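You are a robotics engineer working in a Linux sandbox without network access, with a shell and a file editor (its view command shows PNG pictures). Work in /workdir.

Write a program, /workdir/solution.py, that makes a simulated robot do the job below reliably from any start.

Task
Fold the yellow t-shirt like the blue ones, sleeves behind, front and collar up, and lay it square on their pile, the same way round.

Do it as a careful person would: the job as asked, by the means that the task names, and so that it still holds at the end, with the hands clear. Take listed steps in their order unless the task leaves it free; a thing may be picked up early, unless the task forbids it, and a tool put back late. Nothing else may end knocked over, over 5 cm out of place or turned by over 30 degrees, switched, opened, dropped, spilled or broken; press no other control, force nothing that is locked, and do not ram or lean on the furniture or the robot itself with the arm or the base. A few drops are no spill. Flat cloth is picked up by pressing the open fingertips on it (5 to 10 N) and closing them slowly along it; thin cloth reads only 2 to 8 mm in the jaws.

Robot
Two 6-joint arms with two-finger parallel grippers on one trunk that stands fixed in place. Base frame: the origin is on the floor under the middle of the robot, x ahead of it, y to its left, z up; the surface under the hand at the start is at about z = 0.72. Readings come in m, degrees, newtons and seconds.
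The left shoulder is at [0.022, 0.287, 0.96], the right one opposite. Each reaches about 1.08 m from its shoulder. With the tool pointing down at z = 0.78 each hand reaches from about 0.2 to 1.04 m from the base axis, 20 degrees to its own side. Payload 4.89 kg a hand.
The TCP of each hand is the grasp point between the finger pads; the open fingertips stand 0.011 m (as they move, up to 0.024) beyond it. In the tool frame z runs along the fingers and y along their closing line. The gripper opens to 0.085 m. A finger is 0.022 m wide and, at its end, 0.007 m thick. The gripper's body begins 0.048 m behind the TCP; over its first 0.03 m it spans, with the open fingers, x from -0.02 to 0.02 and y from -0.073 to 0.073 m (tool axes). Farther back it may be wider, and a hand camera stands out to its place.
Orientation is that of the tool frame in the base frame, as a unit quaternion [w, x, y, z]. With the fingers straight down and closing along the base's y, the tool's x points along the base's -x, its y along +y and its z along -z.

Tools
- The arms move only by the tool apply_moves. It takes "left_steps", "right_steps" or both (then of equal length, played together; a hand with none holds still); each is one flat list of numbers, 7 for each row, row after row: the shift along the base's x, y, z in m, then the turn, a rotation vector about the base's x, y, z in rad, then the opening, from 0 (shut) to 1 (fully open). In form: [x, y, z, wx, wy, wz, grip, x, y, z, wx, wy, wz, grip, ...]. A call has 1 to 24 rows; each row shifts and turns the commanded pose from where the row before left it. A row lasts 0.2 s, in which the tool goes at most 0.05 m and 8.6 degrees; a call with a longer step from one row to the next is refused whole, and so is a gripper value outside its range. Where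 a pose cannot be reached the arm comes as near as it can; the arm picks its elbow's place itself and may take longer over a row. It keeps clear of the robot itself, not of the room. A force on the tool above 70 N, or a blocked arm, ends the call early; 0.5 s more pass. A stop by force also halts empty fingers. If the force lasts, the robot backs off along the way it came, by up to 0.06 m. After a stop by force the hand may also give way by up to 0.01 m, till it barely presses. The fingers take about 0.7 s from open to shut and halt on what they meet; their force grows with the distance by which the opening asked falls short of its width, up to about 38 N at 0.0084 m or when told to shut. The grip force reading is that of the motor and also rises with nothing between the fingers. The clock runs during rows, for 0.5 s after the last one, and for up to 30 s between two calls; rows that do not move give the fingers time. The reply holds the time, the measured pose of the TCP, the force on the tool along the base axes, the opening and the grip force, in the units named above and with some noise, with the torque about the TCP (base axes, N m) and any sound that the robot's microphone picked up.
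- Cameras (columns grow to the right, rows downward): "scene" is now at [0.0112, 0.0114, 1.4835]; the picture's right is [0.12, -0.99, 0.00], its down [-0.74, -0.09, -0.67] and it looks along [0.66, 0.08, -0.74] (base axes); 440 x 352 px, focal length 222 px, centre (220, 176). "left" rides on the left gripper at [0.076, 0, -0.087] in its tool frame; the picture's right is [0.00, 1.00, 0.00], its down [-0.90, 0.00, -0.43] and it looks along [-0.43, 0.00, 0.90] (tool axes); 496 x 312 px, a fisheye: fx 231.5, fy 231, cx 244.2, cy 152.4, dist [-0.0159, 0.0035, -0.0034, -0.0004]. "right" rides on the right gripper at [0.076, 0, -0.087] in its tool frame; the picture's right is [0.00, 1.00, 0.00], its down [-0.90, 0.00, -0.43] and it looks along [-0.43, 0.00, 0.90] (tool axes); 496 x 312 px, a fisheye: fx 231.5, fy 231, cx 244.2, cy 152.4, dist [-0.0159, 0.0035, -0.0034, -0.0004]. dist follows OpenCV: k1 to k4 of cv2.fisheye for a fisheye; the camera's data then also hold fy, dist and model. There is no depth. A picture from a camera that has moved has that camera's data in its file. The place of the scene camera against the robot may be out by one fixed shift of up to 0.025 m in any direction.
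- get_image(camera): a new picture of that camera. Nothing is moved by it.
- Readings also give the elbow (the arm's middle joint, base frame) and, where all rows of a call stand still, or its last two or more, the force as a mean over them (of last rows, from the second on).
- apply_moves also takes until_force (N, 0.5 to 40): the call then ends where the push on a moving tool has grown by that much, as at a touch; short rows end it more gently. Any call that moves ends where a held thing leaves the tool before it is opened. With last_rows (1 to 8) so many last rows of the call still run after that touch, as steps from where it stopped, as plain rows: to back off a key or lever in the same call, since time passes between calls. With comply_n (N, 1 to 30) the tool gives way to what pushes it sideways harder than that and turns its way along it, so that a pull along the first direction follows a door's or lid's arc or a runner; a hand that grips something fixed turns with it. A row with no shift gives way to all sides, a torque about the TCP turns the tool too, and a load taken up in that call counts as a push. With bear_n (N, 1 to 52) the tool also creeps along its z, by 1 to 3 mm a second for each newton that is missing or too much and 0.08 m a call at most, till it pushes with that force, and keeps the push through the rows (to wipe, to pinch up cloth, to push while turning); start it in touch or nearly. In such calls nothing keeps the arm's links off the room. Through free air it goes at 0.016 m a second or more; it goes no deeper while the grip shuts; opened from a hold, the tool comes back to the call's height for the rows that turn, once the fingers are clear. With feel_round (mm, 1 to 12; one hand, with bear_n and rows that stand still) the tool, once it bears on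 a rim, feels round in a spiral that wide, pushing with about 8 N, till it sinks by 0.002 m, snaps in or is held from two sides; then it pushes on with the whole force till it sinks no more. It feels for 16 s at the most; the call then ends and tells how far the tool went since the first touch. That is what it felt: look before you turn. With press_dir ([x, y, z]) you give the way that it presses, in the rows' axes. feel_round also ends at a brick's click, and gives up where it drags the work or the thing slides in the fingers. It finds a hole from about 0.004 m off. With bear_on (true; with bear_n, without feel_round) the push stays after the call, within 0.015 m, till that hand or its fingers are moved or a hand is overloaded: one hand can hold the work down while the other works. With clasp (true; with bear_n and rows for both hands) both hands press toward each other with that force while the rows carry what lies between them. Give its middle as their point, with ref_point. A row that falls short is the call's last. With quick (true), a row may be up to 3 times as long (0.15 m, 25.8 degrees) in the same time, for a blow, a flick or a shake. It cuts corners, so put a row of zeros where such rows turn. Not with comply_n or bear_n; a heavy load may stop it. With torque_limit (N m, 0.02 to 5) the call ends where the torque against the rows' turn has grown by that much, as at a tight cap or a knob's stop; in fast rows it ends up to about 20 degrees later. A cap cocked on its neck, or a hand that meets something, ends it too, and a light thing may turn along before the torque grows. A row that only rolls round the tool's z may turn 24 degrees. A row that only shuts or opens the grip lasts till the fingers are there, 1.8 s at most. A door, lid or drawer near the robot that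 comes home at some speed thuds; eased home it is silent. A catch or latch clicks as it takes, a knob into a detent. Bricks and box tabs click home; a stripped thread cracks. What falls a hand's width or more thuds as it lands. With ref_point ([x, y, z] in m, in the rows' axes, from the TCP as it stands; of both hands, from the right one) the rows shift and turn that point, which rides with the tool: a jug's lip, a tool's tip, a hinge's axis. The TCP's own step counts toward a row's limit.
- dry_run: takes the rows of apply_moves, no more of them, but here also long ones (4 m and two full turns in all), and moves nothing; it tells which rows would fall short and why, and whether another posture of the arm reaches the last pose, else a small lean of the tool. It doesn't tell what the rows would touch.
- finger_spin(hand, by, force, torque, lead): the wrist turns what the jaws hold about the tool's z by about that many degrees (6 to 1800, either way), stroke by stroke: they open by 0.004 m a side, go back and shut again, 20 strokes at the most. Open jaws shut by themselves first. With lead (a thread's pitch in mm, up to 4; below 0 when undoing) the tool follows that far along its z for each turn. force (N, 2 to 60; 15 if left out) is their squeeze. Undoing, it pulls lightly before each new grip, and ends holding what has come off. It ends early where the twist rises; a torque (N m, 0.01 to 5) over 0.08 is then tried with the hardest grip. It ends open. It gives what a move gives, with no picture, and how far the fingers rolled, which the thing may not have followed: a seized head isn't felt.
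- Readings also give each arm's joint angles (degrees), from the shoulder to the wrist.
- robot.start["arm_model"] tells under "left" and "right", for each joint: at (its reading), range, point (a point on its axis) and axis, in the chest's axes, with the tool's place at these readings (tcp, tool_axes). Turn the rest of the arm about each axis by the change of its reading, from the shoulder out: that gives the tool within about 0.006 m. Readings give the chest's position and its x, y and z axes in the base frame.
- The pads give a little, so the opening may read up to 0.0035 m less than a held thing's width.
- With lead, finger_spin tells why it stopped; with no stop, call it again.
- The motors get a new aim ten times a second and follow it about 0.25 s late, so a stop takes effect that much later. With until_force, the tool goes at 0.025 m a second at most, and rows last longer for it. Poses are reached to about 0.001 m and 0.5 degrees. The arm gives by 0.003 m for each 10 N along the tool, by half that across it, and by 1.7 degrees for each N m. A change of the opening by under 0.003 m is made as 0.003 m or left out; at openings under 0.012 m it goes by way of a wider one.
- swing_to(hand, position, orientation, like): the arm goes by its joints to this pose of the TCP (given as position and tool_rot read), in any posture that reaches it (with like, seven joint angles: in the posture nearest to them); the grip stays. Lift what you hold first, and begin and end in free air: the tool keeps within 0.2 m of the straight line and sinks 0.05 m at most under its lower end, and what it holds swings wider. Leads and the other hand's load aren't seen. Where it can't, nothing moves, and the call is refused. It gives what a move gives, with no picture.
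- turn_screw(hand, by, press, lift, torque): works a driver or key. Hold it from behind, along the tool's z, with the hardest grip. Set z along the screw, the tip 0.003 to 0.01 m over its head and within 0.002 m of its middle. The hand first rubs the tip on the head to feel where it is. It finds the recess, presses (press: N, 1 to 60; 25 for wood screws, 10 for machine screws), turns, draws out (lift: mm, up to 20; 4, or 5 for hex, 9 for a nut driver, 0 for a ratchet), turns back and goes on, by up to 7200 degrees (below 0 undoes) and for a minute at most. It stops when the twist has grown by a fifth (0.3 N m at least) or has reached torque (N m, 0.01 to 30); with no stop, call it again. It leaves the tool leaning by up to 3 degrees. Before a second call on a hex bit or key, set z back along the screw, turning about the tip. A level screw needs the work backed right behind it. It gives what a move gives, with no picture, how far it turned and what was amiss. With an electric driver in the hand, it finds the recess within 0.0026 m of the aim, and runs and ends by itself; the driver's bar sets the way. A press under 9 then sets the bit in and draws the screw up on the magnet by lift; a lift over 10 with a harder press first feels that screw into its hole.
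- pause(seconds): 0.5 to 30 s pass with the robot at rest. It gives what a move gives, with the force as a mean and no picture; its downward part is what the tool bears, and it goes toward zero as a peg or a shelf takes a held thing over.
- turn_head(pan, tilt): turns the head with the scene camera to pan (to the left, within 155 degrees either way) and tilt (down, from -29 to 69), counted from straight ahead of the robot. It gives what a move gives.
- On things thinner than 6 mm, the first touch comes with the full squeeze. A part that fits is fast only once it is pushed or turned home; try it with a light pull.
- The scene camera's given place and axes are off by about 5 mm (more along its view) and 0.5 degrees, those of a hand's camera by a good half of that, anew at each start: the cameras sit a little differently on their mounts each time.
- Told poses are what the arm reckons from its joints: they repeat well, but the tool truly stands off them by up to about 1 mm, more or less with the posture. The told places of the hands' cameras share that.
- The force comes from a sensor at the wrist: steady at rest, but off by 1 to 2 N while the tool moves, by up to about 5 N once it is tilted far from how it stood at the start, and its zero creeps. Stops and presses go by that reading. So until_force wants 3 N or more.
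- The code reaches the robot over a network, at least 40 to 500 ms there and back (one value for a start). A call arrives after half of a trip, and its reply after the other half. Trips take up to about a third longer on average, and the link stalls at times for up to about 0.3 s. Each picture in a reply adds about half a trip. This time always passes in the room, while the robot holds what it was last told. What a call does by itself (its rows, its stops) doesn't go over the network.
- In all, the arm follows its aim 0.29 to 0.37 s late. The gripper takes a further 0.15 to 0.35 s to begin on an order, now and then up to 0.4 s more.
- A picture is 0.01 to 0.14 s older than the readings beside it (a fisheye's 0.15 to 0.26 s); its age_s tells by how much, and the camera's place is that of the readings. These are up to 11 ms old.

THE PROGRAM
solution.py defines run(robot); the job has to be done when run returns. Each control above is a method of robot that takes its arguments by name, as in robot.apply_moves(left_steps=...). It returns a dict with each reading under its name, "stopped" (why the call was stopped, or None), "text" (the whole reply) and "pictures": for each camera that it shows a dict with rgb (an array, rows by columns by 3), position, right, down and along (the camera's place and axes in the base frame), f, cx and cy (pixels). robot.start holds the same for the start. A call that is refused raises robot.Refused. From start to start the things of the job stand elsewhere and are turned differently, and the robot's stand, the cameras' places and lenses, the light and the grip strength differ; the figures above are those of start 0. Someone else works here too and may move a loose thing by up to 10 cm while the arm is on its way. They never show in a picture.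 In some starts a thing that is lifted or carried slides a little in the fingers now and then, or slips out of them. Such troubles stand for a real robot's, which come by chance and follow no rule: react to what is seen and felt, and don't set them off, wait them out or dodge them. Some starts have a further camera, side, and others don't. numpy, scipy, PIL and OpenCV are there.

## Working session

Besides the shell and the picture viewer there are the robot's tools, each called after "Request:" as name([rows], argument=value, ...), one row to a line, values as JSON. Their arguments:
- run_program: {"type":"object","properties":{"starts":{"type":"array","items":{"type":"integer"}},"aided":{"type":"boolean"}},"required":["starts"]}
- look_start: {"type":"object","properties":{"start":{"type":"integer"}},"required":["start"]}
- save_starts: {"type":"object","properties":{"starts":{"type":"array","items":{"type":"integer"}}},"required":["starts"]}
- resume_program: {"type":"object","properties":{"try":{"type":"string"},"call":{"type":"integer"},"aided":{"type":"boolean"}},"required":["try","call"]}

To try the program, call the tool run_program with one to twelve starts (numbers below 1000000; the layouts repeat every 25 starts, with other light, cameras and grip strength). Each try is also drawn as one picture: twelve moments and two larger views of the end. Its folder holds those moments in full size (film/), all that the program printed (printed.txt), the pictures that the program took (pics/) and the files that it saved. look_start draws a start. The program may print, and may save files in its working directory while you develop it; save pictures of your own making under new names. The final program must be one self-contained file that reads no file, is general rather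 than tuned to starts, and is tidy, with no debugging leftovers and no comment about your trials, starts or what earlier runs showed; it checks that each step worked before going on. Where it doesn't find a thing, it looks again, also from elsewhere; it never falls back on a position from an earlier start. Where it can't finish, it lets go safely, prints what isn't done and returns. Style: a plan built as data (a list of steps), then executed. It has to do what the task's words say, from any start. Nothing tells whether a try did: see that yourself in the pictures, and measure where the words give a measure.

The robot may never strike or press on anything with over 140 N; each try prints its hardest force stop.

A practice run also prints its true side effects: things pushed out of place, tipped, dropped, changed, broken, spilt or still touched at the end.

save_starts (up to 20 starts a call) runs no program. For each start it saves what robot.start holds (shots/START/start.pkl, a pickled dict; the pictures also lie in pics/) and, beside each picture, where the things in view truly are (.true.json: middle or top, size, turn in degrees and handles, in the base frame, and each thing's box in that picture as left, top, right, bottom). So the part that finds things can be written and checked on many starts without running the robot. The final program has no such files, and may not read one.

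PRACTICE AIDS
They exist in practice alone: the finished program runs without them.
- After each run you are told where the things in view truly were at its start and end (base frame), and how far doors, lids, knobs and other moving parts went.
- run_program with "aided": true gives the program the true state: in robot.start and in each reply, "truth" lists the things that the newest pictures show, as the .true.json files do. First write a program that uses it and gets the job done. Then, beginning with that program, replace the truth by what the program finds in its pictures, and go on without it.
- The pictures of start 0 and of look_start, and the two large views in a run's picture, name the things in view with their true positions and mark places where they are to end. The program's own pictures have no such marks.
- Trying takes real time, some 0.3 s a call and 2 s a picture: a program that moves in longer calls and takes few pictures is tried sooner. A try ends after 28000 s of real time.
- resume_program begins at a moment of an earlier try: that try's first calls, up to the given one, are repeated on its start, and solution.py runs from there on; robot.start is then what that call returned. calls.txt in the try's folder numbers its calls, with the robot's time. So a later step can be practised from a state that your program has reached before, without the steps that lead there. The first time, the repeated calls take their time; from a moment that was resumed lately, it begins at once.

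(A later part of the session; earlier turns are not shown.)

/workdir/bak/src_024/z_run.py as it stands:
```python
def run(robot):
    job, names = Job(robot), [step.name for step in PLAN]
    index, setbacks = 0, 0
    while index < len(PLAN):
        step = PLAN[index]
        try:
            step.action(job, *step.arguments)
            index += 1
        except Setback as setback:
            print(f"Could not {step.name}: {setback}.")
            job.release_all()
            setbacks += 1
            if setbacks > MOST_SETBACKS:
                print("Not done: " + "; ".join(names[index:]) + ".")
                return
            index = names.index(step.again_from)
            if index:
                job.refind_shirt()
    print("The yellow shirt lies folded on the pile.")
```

```bash
cd /workdir && cat src/f_job.py src/z_run.py
```

```text
# ---------------------------------------------------------------- the job

class Job(Cell):
    """The steps of the job. Each one looks at what it has done, and raises a Setback if that will not do."""

    def __init__(self, robot):
        super().__init__(robot)
        self.shirt = self.packet = self.hand = self.lead_side = None

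    # ---- finding things

    def scan(self, find, views=()):
        """Find something in the given views, or else by turning the head about."""
        views, found = list(views), None
        for pan in (None, 0, -45, 45, -90, 90):
            if pan is not None:
                self.arms.reading = self.robot.turn_head(pan=pan, tilt=45)
                views += self.shoot("scene")
            found = find(views) if views else None
            if found is not None:
                break
        return found, views

    def survey(self):
        """Find the shirt, the table and the pile."""
        first = [] if self.sheet else [View(self.robot.start["pictures"][camera], camera, self.robot.start)
                                       for camera in ("scene", *HANDS)]
        heap, views = self.scan(find_yellow, first)
        if heap is None:
            raise Setback("the yellow shirt is nowhere to be seen")
        close = self.look(heap, HANDS, 0.52)
        if self.table is None:
            self.table, views = self.scan(lambda views: find_table(views, heap), views + close)
        if self.table is None:
            raise Setback("the table's edges are not to be seen")
        self.sheet = Sheet(close, heap, self.table, 0.015)
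        if self.pile is None:
            self.find_pile(views)

    def find_pile(self, views=()):
        spot, _ = self.scan(lambda views: find_blue(views, self.table), views)
        for height in (0.38, 0.48) if spot is not None else ():
            hand = self.best_hand(spot)
            views = [view for aside in (-0.11, 0.0) for view in self.look(spot, [hand], height, aside)]
            if len(views) == 2 and (pile := measure_pile(views[1], spot, pile_height(views, spot), self.table)):
                self.pile = pile
                return
        raise Setback("the pile of blue shirts is not to be seen")

    def recover(self):
        """Let go, and look at the pile and the shirt anew."""
        self.release_all()
        if self.pile:
            self.check_pile()
            try:
                self.see(self.sheet.centre)
            except Setback:
                self.survey()

    # ---- spreading the shirt out

    def spread_out(self):
        """Hang the shirt from one end and lay it down, till it lies flat and face down where it can be folded."""
        holds = [None, None]
        for _ in range(10):
            tracer = Tracer(self.sheet)
            yoke = tracer.find(YOKE, NECK)
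            free = shoulders_free(self.sheet, yoke)
            self.shirt = flat_shirt(self.sheet, yoke)
            if self.shirt and not face_up(yoke) and self.folding_effort(self.shirt) < (8.0 if holds[-1] else 3.0):
                return
            tail = self.shirt or tracer.find(TAIL, HEM, yoke.ahead if free else None)
            ends = {"shoulders": free and shoulder_grips(yoke), "hem": (self.shirt or tail.score > 0.6) and hem_grips(self.sheet, tail)}
            ends = {end: grips for end, grips in ends.items() if grips and can_take(grips) and holds[-2:] != [end, end]}
            end = min(ends, key=lambda end: sum(radius(hand, grip.edge) for hand, grip in ends[end].items()), default=None)
            holds.append(end)
            if end:
                self.lay_by_end(ends[end], end == "shoulders", shake=not free)
            else:
                self.lay_by_far_tips()
        raise Setback("the shirt would not lie flat")

    def folding_effort(self, shirt):
        """How awkward it is to fold shirts that lie flat at these places."""
        cost = 0.0
        for side in (1, -1):
            for x, y in ((0.05, 0.0), *SLEEVE[1:3], (HALF_WIDTH, 0.3), (HALF_WIDTH, LENGTH)):
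                room = self.room(shirt.place(side * x, y))
                cost += 30 * over(0.01, room) + 0.5 * over(0.06, room)
            cost += np.min([way(shirt, side, hand) for way in (side_effort, lone_effort) for hand in HANDS], 0)
        options = []
        for side in (1, -1):
            hem, collar, fold = ({hand: shirt.place(side * SIDE[hand] * 0.068, y) for hand in HANDS} for y in (LENGTH, 0.02, 0.21))
            options.append(pair_effort(hem) + 0.5 * pair_effort(collar) + pair_effort(fold, 0.1) + 0.5 * sum(
                pinch_effort(hand, spots[hand], shirt.ahead) for hand in HANDS for spots in (hem, fold)))
        return cost + np.minimum(*options)

    def lay_by_end(self, grips, collar_first, shake):
        """Hang the shirt from both corners of one end, and lay it down with that end away from the robot."""
        spots = {hand: grip.spot for hand, grip in grips.items()}
        line = spots["left"] - spots["right"]
        half = norm(line) / 2 + 0.002 + 0.011 * abs(unit(line) @ grips["left"].inward)
        drop = 0.03 + SHOULDER[1] * collar_first

        def wish(ends, ways):
            return self.folding_effort(Frame(ends + drop * ways, ways) if collar_first else
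                                       Frame(ends - (LENGTH - drop) * ways, -ways))

        lay = self.plan_lay({hand: SIDE[hand] * half for hand in HANDS}, LENGTH - drop, HALF_WIDTH, wish, self.sheet.centre)
        self.pinch({hand: replace(grip, turn=self.turn_for(lay, spots)) for hand, grip in grips.items()})
        self.hoist(lay)
        if shake:
            self.shake()
        self.lay_down(lay)
        self.let_go(HANDS, dict.fromkeys(HANDS, WIPE * lay.way))
        self.see(lay.end - 0.42 * lay.hang * lay.way)

    def far_tip(self, origin, hands):
        """The hand and the grip for the tip of the outline that is farthest from a point and within reach."""
        outline = self.sheet.outline
        worth = np.array([norm(outline - origin) - 0.02 * effort(hand, outline) - 0.005 * radius(hand, outline)
                          - 2 * over(0.0, self.room(outline)) for hand in hands])
        i, j = np.unravel_index(worth.argmax(), worth.shape)
        return hands[i], Grip(outline[j], self.sheet.inward(outline[j]), 0.035, top=0.02 if self.sheet.area > 0.036 else 0.04)

    def trail(self, origin, hang, wish):
        """Hang the shirt from its tip farthest from a point, and lay it out long."""
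        hand, grip = self.far_tip(origin, HANDS)
        lay = self.plan_lay({hand: 0.0}, hang, 0.13, lambda ends, ways: wish(hand, ends, ends - hang * ways), self.sheet.centre)
        self.pinch({hand: grip})
        self.hoist(lay)
        self.lay_down(lay)
        self.check_hold([hand])
        return hand, lay

    def lay_by_far_tips(self):
        """What hangs lowest is a corner: find two corners that way, and spread the shirt between them."""
        origin = self.sheet.centre
        if self.sheet.area < 0.07:
            hand, lay = self.trail(origin, 0.42, lambda hand, ends, lows: 2 * np.minimum(
                *(effort(either, lows + 0.05 * outward(either, lows)) for either in HANDS)))
            self.let_go([hand])
            origin = lay.end
            self.see(lay.end - 0.18 * lay.way, level=0.01)
        hand, lay = self.trail(origin, 0.47, lambda hand, ends, lows: 2 * pair_effort(
            {hand: ends, OTHER[hand]: lows + 0.06 * outward(OTHER[hand], lows)}))
        self.see(lay.end - 0.34 * lay.way, [OTHER[hand]], 0.42, 0.01)
        other, grip = self.far_tip(lay.end, [OTHER[hand]])
        self.pinch({other: grip})
        half = norm(grip.spot - lay.end) / 2 - 0.005
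        lay = self.plan_lay({hand: SIDE[hand] * half for hand in HANDS}, 0.31, 0.2, lambda ends, ways: sum(
            effort(hand, ends - 0.26 * ways + 0.08 * outward(hand, ends - 0.26 * ways)) for hand in HANDS), self.sheet.centre)
        self.hoist(lay)
        if all(map(self.arms.holds, HANDS)):
            lay = self.pull_taut(lay)
        self.lay_down(lay)
        self.let_go(HANDS)
        self.see(lay.end - 0.12 * lay.way)

    # ---- folding

    def see_in_place(self, flat_sides=()):
        """Look at the shirt and follow a small shift of it, by its collar and by the sides that still lie flat."""
        shirt = self.shirt
        before = {side: side_reach(self.sheet, shirt, side, WAIST) for side in flat_sides}
        self.see(shirt.place(0, LENGTH / 2), level=0.006)
        neck = Tracer(self.sheet).find(NECKLINE, NECK, shirt.ahead, slack=0.15).place(*NECK)
        shifts = [side * (side_reach(self.sheet, shirt, side, WAIST) - reach) for side, reach in before.items()]
        waist = shirt.place(np.mean(shifts or middle_at(self.sheet, shirt, [WAIST])), WAIST)
        if max(norm(neck - shirt.place(*NECK)), norm(waist - shirt.place(0, WAIST))) > 0.045:
            raise Setback("the shirt has shifted")
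        self.shirt = shirt_frame(neck, waist)

    def brush_sleeves(self):
        """Sweep out sleeves that lie turned back on themselves."""
        strokes = [(self.shirt.place(side * 0.105, 0.105), self.shirt.place(side * 0.265, 0.15)) for side in (1, -1)
                   if side_reach(self.sheet, self.shirt, side, CUFF[1]) < CUFF[0] - 0.02]
        options = [dict(zip(order, strokes)) for order in (HANDS, HANDS[::-1])]
        if strokes:
            self.brush(min(options, key=lambda option: sum(radius(hand, end) for hand, (_, end) in option.items())))
            self.see_in_place((1, -1))

    def fold_side(self, side, first):
        """Fold a sleeve and its side of the body onto the back: by the cuff and the hem's corner, or by the cuff alone."""
        shirt, half = self.shirt, self.pile.width / 2
        way, hand = min(((way, hand) for way in (side_effort, lone_effort) for hand in HANDS),
                        key=lambda option: option[0](shirt, side, option[1]))
        corner = next((y for y in np.arange(SIDE_END[1], 0.34, -0.01)
                       if side_reach(self.sheet, shirt, side, y + 0.01) > side_reach(self.sheet, shirt, side, WAIST) - 0.012), 0.34)

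        def fold(holds, slant=0.0):
            creases = {hand: half - 0.004 + (not first) * (half - side_reach(self.sheet, shirt, -side, y)) / 2
                       for hand, y in holds.items()}
            self.pinch({hand: Grip(shirt.place(side * side_reach(self.sheet, shirt, side, y), y), -side * left_of(shirt.ahead),
                                   0.026 if y < WAIST else 0.02) for hand, y in holds.items()})
            throws = {}
            for hand in holds:
                x, y = shirt.local(self.arms.position(hand)[:2])
                run = 2 * (side * x - creases[hand]) - 0.006
                target = shirt.place(x - side * run, y - slant * run)
                throws[hand] = (Throw(target, 0.012 if first else 0.019, turn=2 * side * slant) if y < WAIST else
                                Throw(target, 0.012, 0.015))
            self.fold_over(throws, 0.22)

        variant = VARIANT(self, first, way is lone_effort)
        if variant and way is not lone_effort:
            hand = min(HANDS, key=lambda hand: lone_effort(shirt, side, hand))
        if not variant:
            fold({hand: CUFF[1], OTHER[hand]: corner})
        elif variant == "hem":
            fold({hand: corner - 0.02})
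            self.see(shirt.place(0, LENGTH / 2), level=0.006)
            fold({hand: CUFF[1]}, 0.03)
        else:
            fold({hand: CUFF[1]}, variant)
        self.see_in_place([-side] if first else [])
        edge = np.array([side_reach(self.sheet, self.shirt, side, y) for y in np.arange(0.06, 0.41, 0.02)])
        if np.abs(edge - half).max() > 0.04:
            raise Setback("the side did not fold straight")

    def fold_hem(self):
        """Bring the hem up to just behind the shoulders."""
        shirt = self.shirt
        low, high = (middle_at(self.sheet, shirt, ys) for ys in ((0.36, 0.38, 0.4), (0.06, 0.1, 0.14, 0.18)))
        self.pinch(end_grips(self.sheet, shirt, (low - 0.066, low + 0.066), 0.3, bite=0.035, top=0.025))
        held = {hand: shirt.local(self.arms.position(hand)[:2]) for hand in HANDS}
        self.fold_over({hand: Throw(shirt.place(x + high - low, 2 * self.pile.length + 0.06 - y), 0.025)
                        for hand, (x, y) in held.items()}, 0.34)
        self.see_packet(shirt.place(high, 0.11), shirt.ahead, HANDS)
        if abs(self.packet.length - self.pile.length) > 0.045:
            raise Setback("the hem did not come up to the collar")

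    def see_packet(self, target, ahead, hands, base=0.0):
        self.see(target, hands, 0.38 + base, 0.008 + base)
        self.packet = fit_box(self.sheet.grid, self.sheet.mask, ahead)

    def turn_over(self):
        """Hang the folded shirt from the corners of its fold and lay it front up."""
        packet, hand = self.packet, self.best_hand(self.pile.origin)
        half = max(packet.width / 2 - 0.022, 0.066)
        grips = end_grips(self.sheet, packet, (-half, half), 0.0, bite=0.035, rake=0.1, top=0.035)

        def wish(ends, ways):
            middle = ends - 0.08 * ways
            return (0.5 * np.abs(wrap(bearing(ways) - bearing(packet.ahead))) + 10 * over(radius(hand, middle), 0.84)
                    + 10 * over(0.18, self.pile.distance(middle)))

        lay = self.plan_lay({hand: (half + 0.002) * np.sign(packet.local(grip.edge)[0]) for hand, grip in grips.items()},
                            0.2, 0.11, wish, packet.origin)
        turn = self.turn_for(lay, {hand: grip.spot for hand, grip in grips.items()})
        self.pinch({hand: replace(grip, turn=turn) for hand, grip in grips.items()}, lay.splay)
        self.hoist(lay)
        self.lay_down(lay, 0.025)
        self.check_hold(HANDS)
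        self.let_go(HANDS, dict.fromkeys(HANDS, WIPE * lay.way))
        self.see_packet(lay.end - 0.08 * lay.way, -lay.way, [hand])
        self.check_neat()

    def check_neat(self):
        if found := faults(self.sheet, self.packet, self.pile):
            raise Setback("the shirt is not folded neatly: " + ", ".join(found))

    # ---- onto the pile

    def check_pile(self):
        """Look at the pile again, since it may have been moved."""
        views = self.look(self.pile.origin, [self.best_hand(self.pile.origin)], 0.38)
        if views and (pile := measure_pile(views[0], self.pile.origin, self.pile.height, self.table)):
            self.pile = pile
        else:
            self.find_pile()

    def line_up(self):
        """Slide the folded shirt to where a straight pull on a corner of its fold takes it onto the pile."""
        self.check_pile()
        self.hand = hand = self.best_hand(self.pile.origin)
        options = []
        for side in (1, -1):
            start, cost = plan_approach(self, self.packet, hand, side)
            options.append((cost + plan_slide(self, hand, self.packet, start)[2], side, start))
        _, self.lead_side, start = min(options, key=lambda option: option[0])
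        for _ in range(3):
            self.slide(hand, *plan_slide(self, hand, self.packet, start)[:2])
            self.see_packet(start.origin, start.ahead, [hand])
            if norm(self.packet.origin - start.origin) < 0.025 and self.packet.ahead @ start.ahead > 0.97:
                return
        raise Setback("the folded shirt would not slide into line")

    def draw_onto_pile(self):
        """Lift the leading corner over the pile, so that the rest follows smoothly, and set it on the pile's corner."""
        hand, packet, pile = self.hand, self.packet, self.pile
        first = unit(packet.fold_corner(self.lead_side) - packet.origin)
        turn = wrap(bearing(pile.ahead) - bearing(packet.ahead)) + 0.045 * self.lead_side
        edge = packet.origin + self.sheet.extent(packet.origin, first, 0.012) * first
        self.pinch({hand: Grip(edge, -first, CORNER_BITE, rake=0.12, top=0.03, turn=turn)})
        held = self.arms.pose[hand]
        end = pile.place(*packet.local(held.position[:2])) + 0.005 * self.lead_side * left_of(pile.ahead)
        stations, path, courses = plan_tow(hand, held.position[:2], bearing(first), end, bearing(first) + turn)
        rise = np.minimum(stations / 0.1, 1)
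        heights = 0.02 + rise * (pile.height + np.minimum(0.11, 0.016 + 1.7 * (stations[-1] - stations)) - 0.02)
        self.arms.move(*({hand: dict(position=at(path[i], heights[i]), yaw=held.yaw + courses[i] - courses[0],
                                     tilt=held.tilt + rise[i] * (-0.2 * heading(courses[i]) - held.tilt))}
                         for i in range(1, len(path))))
        self.check_hold([hand])
        self.let_go([hand], {hand: WIPE * heading(courses[-1])})

    def check_stack(self):
        pile = self.pile
        self.see_packet(pile.origin, pile.ahead, [self.hand], pile.height)
        self.check_neat()
        corners = np.array([(-1, -1), (-1, 1), (1, 1), (1, -1)]) / 2
        offsets = pile.local(self.packet.place(*(corners * [self.packet.width, self.packet.length]).T))
        if np.abs(np.transpose(offsets) - corners * [pile.width, pile.length]).max() > 0.028:
            raise Setback("the shirt does not lie square on the pile")


@dataclass
class Step:
    """`again_from` names the step to go back to after a setback."""
    name: str
    action: Callable
    arguments: tuple = ()
    again_from: str = "spread the shirt out"


PLAN = [
    Step("find the shirt and the pile", Job.survey, again_from="find the shirt and the pile"),
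    Step("spread the shirt out", Job.spread_out),
    Step("brush the sleeves out", Job.brush_sleeves),
    Step("fold the first sleeve behind", Job.fold_side, (1, True)),
    Step("fold the second sleeve behind", Job.fold_side, (-1, False)),
    Step("fold the hem up", Job.fold_hem),
    Step("turn the shirt front up", Job.turn_over),
    Step("line it up beside the pile", Job.line_up),
    Step("draw it onto the pile", Job.draw_onto_pile),
    Step("see that it lies square", Job.check_stack),
]
MOST_SETBACKS = 6


MOST_SETBACKS = 8


def run(robot):
    job, names = Job(robot), [step.name for step in PLAN]
    index, setbacks, recovered = 0, 0, True
    while index < len(PLAN) and setbacks <= MOST_SETBACKS:
        step = PLAN[index]
        try:
            if not recovered:
                job.recover()
                recovered = True
            step.action(job, *step.arguments)
            index += 1
        except Setback as setback:
            print(f"Could not {step.name}: {setback}.")
            index, setbacks, recovered = names.index(step.again_from), setbacks + 1, False
    if index < len(PLAN):
        with suppress(Setback):
            job.release_all()
        print("Not done: " + "; ".join(names[index:]) + ".")
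    else:
        print("The yellow shirt lies folded on the pile.")
```

```bash
cd /workdir && cat src/d_skills.py
```

```text
# ---------------------------------------------------------------- handling cloth

WIPE, BRUSH_HEIGHT = 0.035, 0.006


@dataclass
class Grip:
    """A pinch at an edge: one finger stands `bite` inside it, the other comes in from `outside` of it.

    The fingers lean inward by `rake`; the cloth is up to `top` high; the hand is going to turn by `turn`."""
    edge: np.ndarray
    inward: np.ndarray
    bite: float = 0.03
    rake: float = 0.07
    top: float = 0.015
    outside: float = 0.012
    turn: float = 0.0
    force: float = 4.5

    @property
    def spot(self):
        return self.edge + self.bite * self.inward


def pinch_effort(hand, edge, inward):
    """Far out the fingers must lean, which is bad where they then point out of the cloth."""
    return effort(hand, edge) + 5 * over(lean_needed(hand, edge), 0) * over(-dot(outward(hand, edge), inward), 0)


def pair_up(grips):
    """Give one of two grips to each hand."""
    options = [dict(zip(HANDS, order)) for order in (grips, grips[::-1])]
    return min(options, key=lambda option: pair_effort({hand: grip.edge for hand, grip in option.items()}))


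def touching(xy, height, yaw, tilt, opening):
    """The pose whose lowest fingertip edge is at this height, with the fingertips round `xy`."""
    along, aside = abs(tilt @ left_of(heading(yaw))), abs(tilt @ heading(yaw))
    lift = opening / 2 * np.sin(along) + 0.011 * np.sin(aside)
    return Pose(at(xy, height + lift) + tips_short(opening) * finger_axis(tilt), yaw, tilt, opening)


class Pinch:
    """The poses by which a hand takes a grip, closing as nearly across the edge as its reach allows."""

    def __init__(self, hand, grip, splay):
        turn, extra, aside = (values.ravel() for values in np.meshgrid(
            np.radians(np.arange(-90, 91, 10)), np.arange(0, 0.45, 0.05), np.linspace(-0.72, 0.72, 49)))
        closing = heading(bearing(grip.inward) + turn)
        tilts = (grip.rake * np.cos(turn) + extra)[:, None] * closing + aside[:, None] * left_of(closing)
        short = sum(strain(hand, at(xy, 0.01), tilts) for xy in (grip.edge, grip.spot))
        crowding = over(norm(splay), tilts @ unit(splay))
        best = (turn ** 2 + 3 * extra ** 2 + aside ** 2 + 1000 * short + 30 * crowding).argmin()
        if short[best] > 0.005:
            raise Setback(f"the cloth is out of the {hand} hand's reach")
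        squareness = np.cos(turn[best])
        self.tilt, self.width = tilts[best], max(grip.bite + grip.outside * squareness, 0.024)
        self.yaw = easy_yaw(hand, grip.edge, closing[best], grip.turn)
        depth = (grip.bite - grip.outside) / 2 * squareness ** 2 + 0.55 * grip.bite * (1 - squareness ** 2)
        self.start = grip.edge + depth * grip.inward
        self.travel = self.width / 2 * squareness * closing[best]

    def pose(self, height, share_open=1.0):
        return touching(self.start + (1 - share_open) * self.travel, height, self.yaw, self.tilt, share_open * self.width)


@dataclass
class Throw:
    """Where a held edge is folded to, how high it lies there, how far it is wiped flat and how far it turns."""
    target: np.ndarray
    height: float
    wipe: float = WIPE
    turn: float = 0.0


@dataclass
class Lay:
    """Cloth that hangs `hang` long is let down while the hands go `run` along `way`, their middle ending at `end`.

    `offsets` puts each holding hand to the left of that way."""
    end: np.ndarray
    way: np.ndarray
    run: float
    hang: float
    offsets: dict
    splay: float = 0.0
    cost: float = 0.0

    def spots(self, before_end=0.0):
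        return {hand: self.end - before_end * self.way + offset * left_of(self.way) for hand, offset in self.offsets.items()}


class Cell:
    """The robot at its table: looking, pinching, folding over, laying down and sliding."""

    def __init__(self, robot):
        self.robot, self.arms = robot, Arms(robot)
        self.table = self.pile = self.sheet = None
        self.pending = []

    # ---- moving about and looking

    def travel(self, goals, after=()):
        """Go through the air; hands that have just let go draw back first."""
        before, self.pending = self.pending, []
        self.arms.travel(goals, before, after)

    def shoot(self, *cameras):
        return [View(self.robot.get_image(camera=camera)["pictures"][camera], camera, self.arms.reading)
                for camera in cameras]

    @staticmethod
    def viewpoint(hand, target, height, aside):
        """A pose with the target in the free part of the hand's picture, `aside` to the hand's own side of it."""
        way = outward(hand, target)
        for lean in np.radians([-8, -3, -14, 2, -20, 7, 12, 17, 22, 27, 32, 38, 45]):
            pose = Pose(np.zeros(3), float(bearing(way)), lean * way, FULL_OPEN)
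            eye = target - height * np.tan(lean + 0.26) * way + SIDE[hand] * aside * left_of(way)
            pose.position = at(eye, height) - pose.rotation().apply([0.076, 0, -0.087 - SHUT_TIPS])
            if radius(hand, pose.position) > 0.33 and strain(hand, pose.position, pose.tilt) == 0:
                return pose
        return None

    def look(self, target, hands, height, aside=0.0):
        """Views of a place on the table from these hands; an empty hand that does not look gives way."""
        idle = {hand: resting_pose(hand, target) for hand in HANDS if self.is_free(hand)}
        for aside in np.arange(aside + 0.1 * (len(hands) - 1), 0.45, 0.03):
            looking = {hand: pose for hand in hands if (pose := self.viewpoint(hand, target, height, aside))}
            if gap_along({hand: [pose] for hand, pose in {**self.arms.pose, **idle, **looking}.items()}) > 0.04:
                break
        self.travel({**idle, **looking}, after=[{hand: {} for hand in idle}] * 2)
        return self.shoot(*looking)

    def is_free(self, hand):
        return self.arms.pose[hand].opening > 0 or any(hand in point for point in self.pending)

    def see(self, target, hands=HANDS, height=0.48, level=0.004):
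        """Map the shirt, which is expected at the target, looking again at what is hidden of it."""
        views = self.look(target, hands, height)
        self.sheet = Sheet(views, target, self.table, level)
        for _ in range(2):
            if len(self.sheet.hidden) < 8 or not all(map(self.is_free, HANDS)):
                break
            spot = self.sheet.hidden[norm(self.sheet.hidden - self.sheet.centre).argmax()]
            views += self.look(spot, [self.best_hand(spot)], height)
            self.sheet = Sheet(views, self.sheet.centre, self.table, level)
        return self.sheet

    def room(self, xy):
        """The distance to the table's edge or the pile."""
        return np.minimum(self.table.margin(xy), self.pile.distance(xy) - 0.025)

    @staticmethod
    def best_hand(*spots):
        return min(HANDS, key=lambda hand: sum(effort(hand, xy) + 0.5 * abs(radius(hand, xy) - 0.62) for xy in spots))

    # ---- pinching and letting go

    def on_table(self, grip):
        """The grip, moved inward till its outer finger stands on the table and cannot catch on the edge."""
        shifts = np.arange(0, 0.08, 0.002)
        margins = self.table.margin(grip.edge + (shifts[:, None] - grip.outside) * grip.inward)
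        return replace(grip, edge=grip.edge + shifts[np.minimum(margins, 0.006).argmax()] * grip.inward)

    def plan_pinches(self, grips, least_splay):
        """The pinches for these grips, and the poses of a hand that is holding on, with the arms clear of each other."""
        holding = {hand: self.arms.pose[hand] for hand in HANDS if hand not in grips and not self.is_free(hand)}
        spots = {hand: grips[hand].edge if hand in grips else self.arms.pose[hand].position[:2] for hand in HANDS}
        for splays in (pair for pair in SPLAY_PAIRS if min(pair.values()) >= least_splay):
            pinches = {hand: Pinch(hand, grip, splays[hand] * splay_way(hand, spots)) for hand, grip in grips.items()}
            others = {hand: splayed(hand, pose, splays[hand], spots) for hand, pose in holding.items()}
            track = {**{hand: [pose] * 2 for hand, pose in others.items()},
                     **{hand: [pinch.pose(0.03), pinch.pose(0.0, 0.0)] for hand, pinch in pinches.items()}}
            if len(track) == 1 or gap_along(track).min() > ARM_GAP - 0.004:
                return pinches, others
        raise Setback("the arms are in each other's way")

    def pinch(self, grips, least_splay=0.0):
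        """Press the open fingertips on the cloth and close them along it; a hand that misses tries once more."""
        for _ in range(2):
            grips = {hand: self.on_table(grip) for hand, grip in grips.items()}
            self.squeeze(grips, *self.plan_pinches(grips, least_splay))
            grips = {hand: replace(grip, bite=grip.bite + 0.018, outside=0.015, force=6.0)
                     for hand, grip in grips.items() if not self.arms.holds(hand)}
            if not grips:
                return
            self.let_go(grips)
        raise Setback("the fingers caught no cloth")

    def squeeze(self, grips, pinches, others):
        arms = self.arms
        if any(norm(pose.tilt - arms.pose[hand].tilt) > 0.05 for hand, pose in others.items()):
            arms.move({hand: vars(pose) for hand, pose in others.items()})
        tops = {hand: grip.top + self.pile.height * (self.pile.distance(grip.spot) < 0.03) for hand, grip in grips.items()}
        goals = {OTHER[hand]: resting_pose(OTHER[hand], grip.edge) for hand, grip in grips.items()
                 if self.is_free(OTHER[hand])}
        goals.update({hand: pinch.pose(tops[hand] + 0.06) for hand, pinch in pinches.items()})
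        self.travel(goals, after=[{}, {**{hand: vars(pinch.pose(tops[hand])) for hand, pinch in pinches.items()}, "step": 0.032}])
        levels = {}
        for hand, pinch in pinches.items():
            arms.move({hand: vars(pinch.pose(-0.005))}, step=0.02, until_force=grips[hand].force)
            levels[hand] = arms.position(hand)[2] - pinch.pose(0.0).position[2] - 0.00045 * grips[hand].force
        arms.move(*({hand: vars(pinch.pose(levels[hand], share)) for hand, pinch in pinches.items()}
                    for share in (0.8, 0.6, 0.4, 0.3, 0.0)))
        if any(arms.reading[hand + "_opening"] > 0.016 for hand in pinches):
            arms.reading = self.robot.pause(seconds=0.5)

    def let_go(self, hands, wipes=None):
        """Open these hands and draw them up, first wiping the held edge flat by `wipes`; done with the next travel."""
        def drawn(share, lift):
            return {hand: dict(position=self.arms.pose[hand].position + [*(share * wipes[hand] if wipes else (0, 0)), lift])
                    for hand in hands}
        self.pending = [{hand: dict(opening=0.03) for hand in hands}] * 2 + [
            {**drawn(1.0, 0.004), "step": 0.036}, {**drawn(1.3, 0.075), "step": 0.04}]

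    def check_hold(self, hands):
        if not all(map(self.arms.holds, hands)):
            raise Setback("the cloth slipped out of the fingers")

    def release_all(self):
        """Lower whatever is held to the table, let go of it and lift the hands."""
        arms = self.arms
        if not self.pending:
            high = {hand: dict(position=at(arms.pose[hand].position[:2], 0.08)) for hand in HANDS
                    if arms.holds(hand) and arms.pose[hand].position[2] > TABLE_Z + 0.09}
            if high:
                arms.move(high)
            self.let_go([hand for hand in HANDS if arms.pose[hand].opening == 0 or arms.pose[hand].position[2] < TABLE_Z + 0.15])
        before, self.pending = self.pending, []
        if any(hand in before[0] for hand in HANDS):
            arms.move(*before)

    # ---- folding over

    def fold_over(self, throws, arch):
        """Carry the held edge over on arcs, set it down from above and leave it there."""
        begin = dict(self.arms.pose)
        runs = {hand: throw.target - begin[hand].position[:2] for hand, throw in throws.items()}

        def on_arc(hand, share):
            pose, way, throw = begin[hand], unit(runs[hand]), throws[hand]
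            xy = pose.position[:2] + (0.25 * (1 - np.cos(np.pi * share)) + 0.5 * share) * runs[hand]
            height = arch * norm(runs[hand]) * np.sin(np.pi * share) + (throw.height + 0.02) * share + 0.005
            return replace(pose, position=at(xy, height), yaw=pose.yaw + share * throw.turn,
                           tilt=pose.tilt - share * (pose.tilt @ way + 0.38) * way)

        count = max(5, int(max(map(norm, runs.values())) / 0.03))
        track = {hand: [on_arc(hand, (i + 1) / count) for i in range(count)] for hand in throws}
        track = kept_apart(track) if len(throws) == 2 else track
        self.arms.move(*({hand: vars(track[hand][i]) for hand in throws} for i in range(count)),
                       {**{hand: dict(position=at(throw.target, throw.height)) for hand, throw in throws.items()}, "step": 0.013})
        self.check_hold(throws)
        self.let_go(throws, {hand: throw.wipe * unit(runs[hand]) for hand, throw in throws.items()})

    def brush(self, strokes):
        """Sweep the open fingertips along strokes, each a (from, to), just clear of cloth that lies flat."""
        def sweeping(hand, xy, height):
            way = unit(strokes[hand][1] - strokes[hand][0])
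            pose = Pose(at(xy, height), easy_yaw(hand, xy, left_of(way)), UPRIGHT, 0.04)
            return touching(xy, height, pose.yaw, within_reach(hand, pose).tilt, pose.opening)

        goals = {hand: resting_pose(hand, next(iter(strokes.values()))[0]) for hand in HANDS}
        goals.update({hand: sweeping(hand, start, 0.06) for hand, (start, _) in strokes.items()})
        self.travel(goals, after=[{}, *({**{hand: vars(sweeping(hand, ends[end], BRUSH_HEIGHT)) for hand, ends in strokes.items()},
                                         "step": 0.025} for end in (0, 0, 1))])
        self.pending = [{hand: dict(position=self.arms.pose[hand].position + [0, 0, 0.07]) for hand in strokes}]

    # ---- laying down what hangs from the hands

    def plan_lay(self, offsets, hang, breadth, wish, near):
        """The best lay for cloth that spreads `breadth` to each side; `wish` adds its own cost for ends and ways."""
        spots = Grid(np.array([0.6, 0.0]), 0.9, 0.025).xy
        usable = self.table.margin(spots) > 0.03
        for hand, offset in offsets.items():
            usable &= radius(hand, spots) < 1.04 + abs(offset)
        ways = heading(np.radians(np.arange(0, 360, 6)))
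        ends, ways = np.repeat(spots[usable], len(ways), 0), np.tile(ways, (usable.sum(), 1))

        def hands_cost(lay, back, height):
            spots = lay.spots(back)
            return pair_effort(spots, height) if len(spots) == 2 else sum(effort(*item, height) for item in spots.items())

        cost = hands_cost(Lay(ends, ways, hang, hang, offsets), 0.0, 0.0)
        half = max(map(abs, offsets.values())) + 0.02
        for along in np.linspace(0, 1, 4):
            width = half + min(1.0, 1.5 * along) * (breadth - half)
            room = np.min([self.room(ends - along * hang * ways + side * width * left_of(ways))
                           for side in np.linspace(-1, 1, 5)], 0)
            cost += 18 * over(0.02, room) + 0.75 * over(0.07, room)
        keep = cost < cost.min() + 2.5
        ends, ways = ends[keep], ways[keep]
        cost = cost[keep] + wish(ends, ways) + 0.3 * norm(ends - hang / 2 * ways - near)
        runs = hang * np.array([1.12, 1.0, 0.88])
        costs = np.array([cost + 8 * (runs[0] - run) + 0.3 * hands_cost(Lay(ends, ways, run, hang, offsets), run, hang + 0.04)
                          for run in runs])
        for index in np.argsort(costs, None)[:300]:
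            i, j = np.unravel_index(index, costs.shape)
            lay = Lay(ends[j], ways[j], runs[i], hang, offsets, cost=costs[i, j])
            if len(offsets) == 2:
                lay.splay = max(splay_needed(lay.spots(back), height)
                                for back, height in ((-0.05, 0.05), (0.0, 0.02), (lay.run, hang + 0.04)))
            if lay.splay < 1:
                return lay
        raise Setback("there is no room to lay the shirt down")

    def turn_for(self, lay, spots):
        """How far hands that hold at these spots turn on their way to a lay."""
        if len(spots) == 2:
            before, after = (wrap(bearing(pair["left"] - pair["right"]) - np.pi / 2) for pair in (spots, lay.spots()))
            return after - before
        hand, = spots
        liked = mid_yaw(hand, lay.spots(lay.run / 2)[hand])
        return liked + wrap(bearing(lay.way) + np.pi / 2 - liked, np.pi) - self.arms.pose[hand].yaw

    def hoist(self, lay):
        """Lift the held cloth clear of the table and carry it to where the lay begins."""
        begin = {hand: self.arms.pose[hand] for hand in lay.offsets}
        spots, goals = {hand: pose.position[:2] for hand, pose in begin.items()}, lay.spots(lay.run)
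        middle, goal = (np.mean(list(points.values()), 0) for points in (spots, goals))
        turn, top = self.turn_for(lay, spots), lay.hang + 0.04
        splay = max(lay.splay, min(splay_needed(spots, 0.03), 0.36)) if len(spots) == 2 else 0.0

        def holding(centre, height, share):
            point = {}
            for hand, pose in begin.items():
                arm = spots[hand] - middle
                out = heading(bearing(arm) + share * turn)
                span = (1 - share) * norm(arm) + share * abs(lay.offsets[hand])
                point[hand] = dict(position=at(centre + span * out, height), yaw=pose.yaw + share * turn,
                                   tilt=-(splay + share * (lay.splay - splay)) * out)
            return point

        rise = middle + 0.7 * (self.sheet.centre - middle)
        while norm(rise - goal) > 0.02 and any(effort(hand, rise + spots[hand] - middle, top) > 0.7 for hand in spots):
            rise = rise + 0.1 * (goal - rise)
        aside = {hand: vars(max((resting_pose(hand, xy) for xy in (rise, goal, lay.end)), key=lambda pose: SIDE[hand] * pose.yaw))
                 for hand in HANDS if hand not in begin}
        self.arms.move({**holding(rise, 0.85 * top, 0.0), **aside},
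                       *(holding(rise + share * (goal - rise), top, share) for share in (0.25, 0.5, 0.75, 1.0)))

    def pull_taut(self, lay):
        """Draw the hands apart till the cloth between them pulls."""
        arms = self.arms
        away = {hand: np.sign(offset) * np.append(left_of(lay.way), 0) for hand, offset in lay.offsets.items()}
        arms.move({hand: dict(position=arms.position(hand) + 0.05 * away[hand]) for hand in HANDS}, step=0.005, until_force=3.5)
        half = norm(arms.position("left") - arms.position("right")) / 2 - 0.005
        return replace(lay, offsets={hand: np.sign(offset) * half for hand, offset in lay.offsets.items()})

    def shake(self):
        tops = {hand: self.arms.pose[hand].position for hand in HANDS}
        self.arms.move(*({hand: dict(position=top + [0, 0, lift]) for hand, top in tops.items()}
                         for lift in (0.1, 0, 0.1, 0, 0)), step=0.13)

    def lay_down(self, lay, low=0.012):
        """Let the cloth down from its lower end on, with the fingers trailing."""
        def holding(back, height, trail):
            return {hand: dict(position=at(xy, height),
                               tilt=-trail * lay.way - lay.splay * np.sign(lay.offsets[hand]) * left_of(lay.way))
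                    for hand, xy in lay.spots(back).items()}
        self.arms.move(holding(lay.run, min(lay.run, lay.hang), 0.0),
                       holding(over(lay.run, lay.hang) + 0.03, low + 0.025, 0.3),
                       {**holding(0.0, low, 0.35), "step": 0.025}, step=0.02 + 0.055 * lay.hang)

    # ---- sliding a folded shirt

    def slide(self, hand, spot, stops):
        """Press lightly on the shirt at a spot and take that spot through the stops, each a (place, turn)."""
        arms, width, (end, turn) = self.arms, 0.075, stops[-1]
        yaw = easy_yaw(hand, end, left_of(outward(hand, end)), -turn) - turn

        def resting(xy, height, turn):
            facing = heading(yaw + turn)
            cosine = facing @ outward(hand, xy)
            lean = over(lean_needed(hand, xy, 0.01) * 1.1, 0) * np.sign(cosine) / max(abs(cosine), 0.8)
            return touching(xy, height, yaw + turn, lean * facing, width)

        self.travel({hand: resting(spot, 0.09, 0.0), OTHER[hand]: resting_pose(OTHER[hand], spot)},
                    after=[{}, {hand: vars(resting(spot, 0.026, 0.0)), "step": 0.033}])
        if not arms.move({hand: vars(resting(spot, -0.003, 0.0))}, step=0.02, until_force=3.0):
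            raise Setback("the fingers did not find the folded shirt")
        level = arms.position(hand)[2] - resting(spot, 0.0, 0.0).position[2]
        waypoints = []
        for (a, first), (b, last) in zip([(spot, 0.0), *stops], stops):
            count = int(max(norm(b - a) / 0.028, abs(last - first) / 0.12)) + 1
            waypoints += [{hand: vars(resting(a + share * (b - a), level, first + share * (last - first)))}
                          for share in np.arange(1, count + 1) / count]
        arms.move(*waypoints)
        self.pending = [{hand: dict(position=arms.pose[hand].position + [0, 0, 0.075])}]
```

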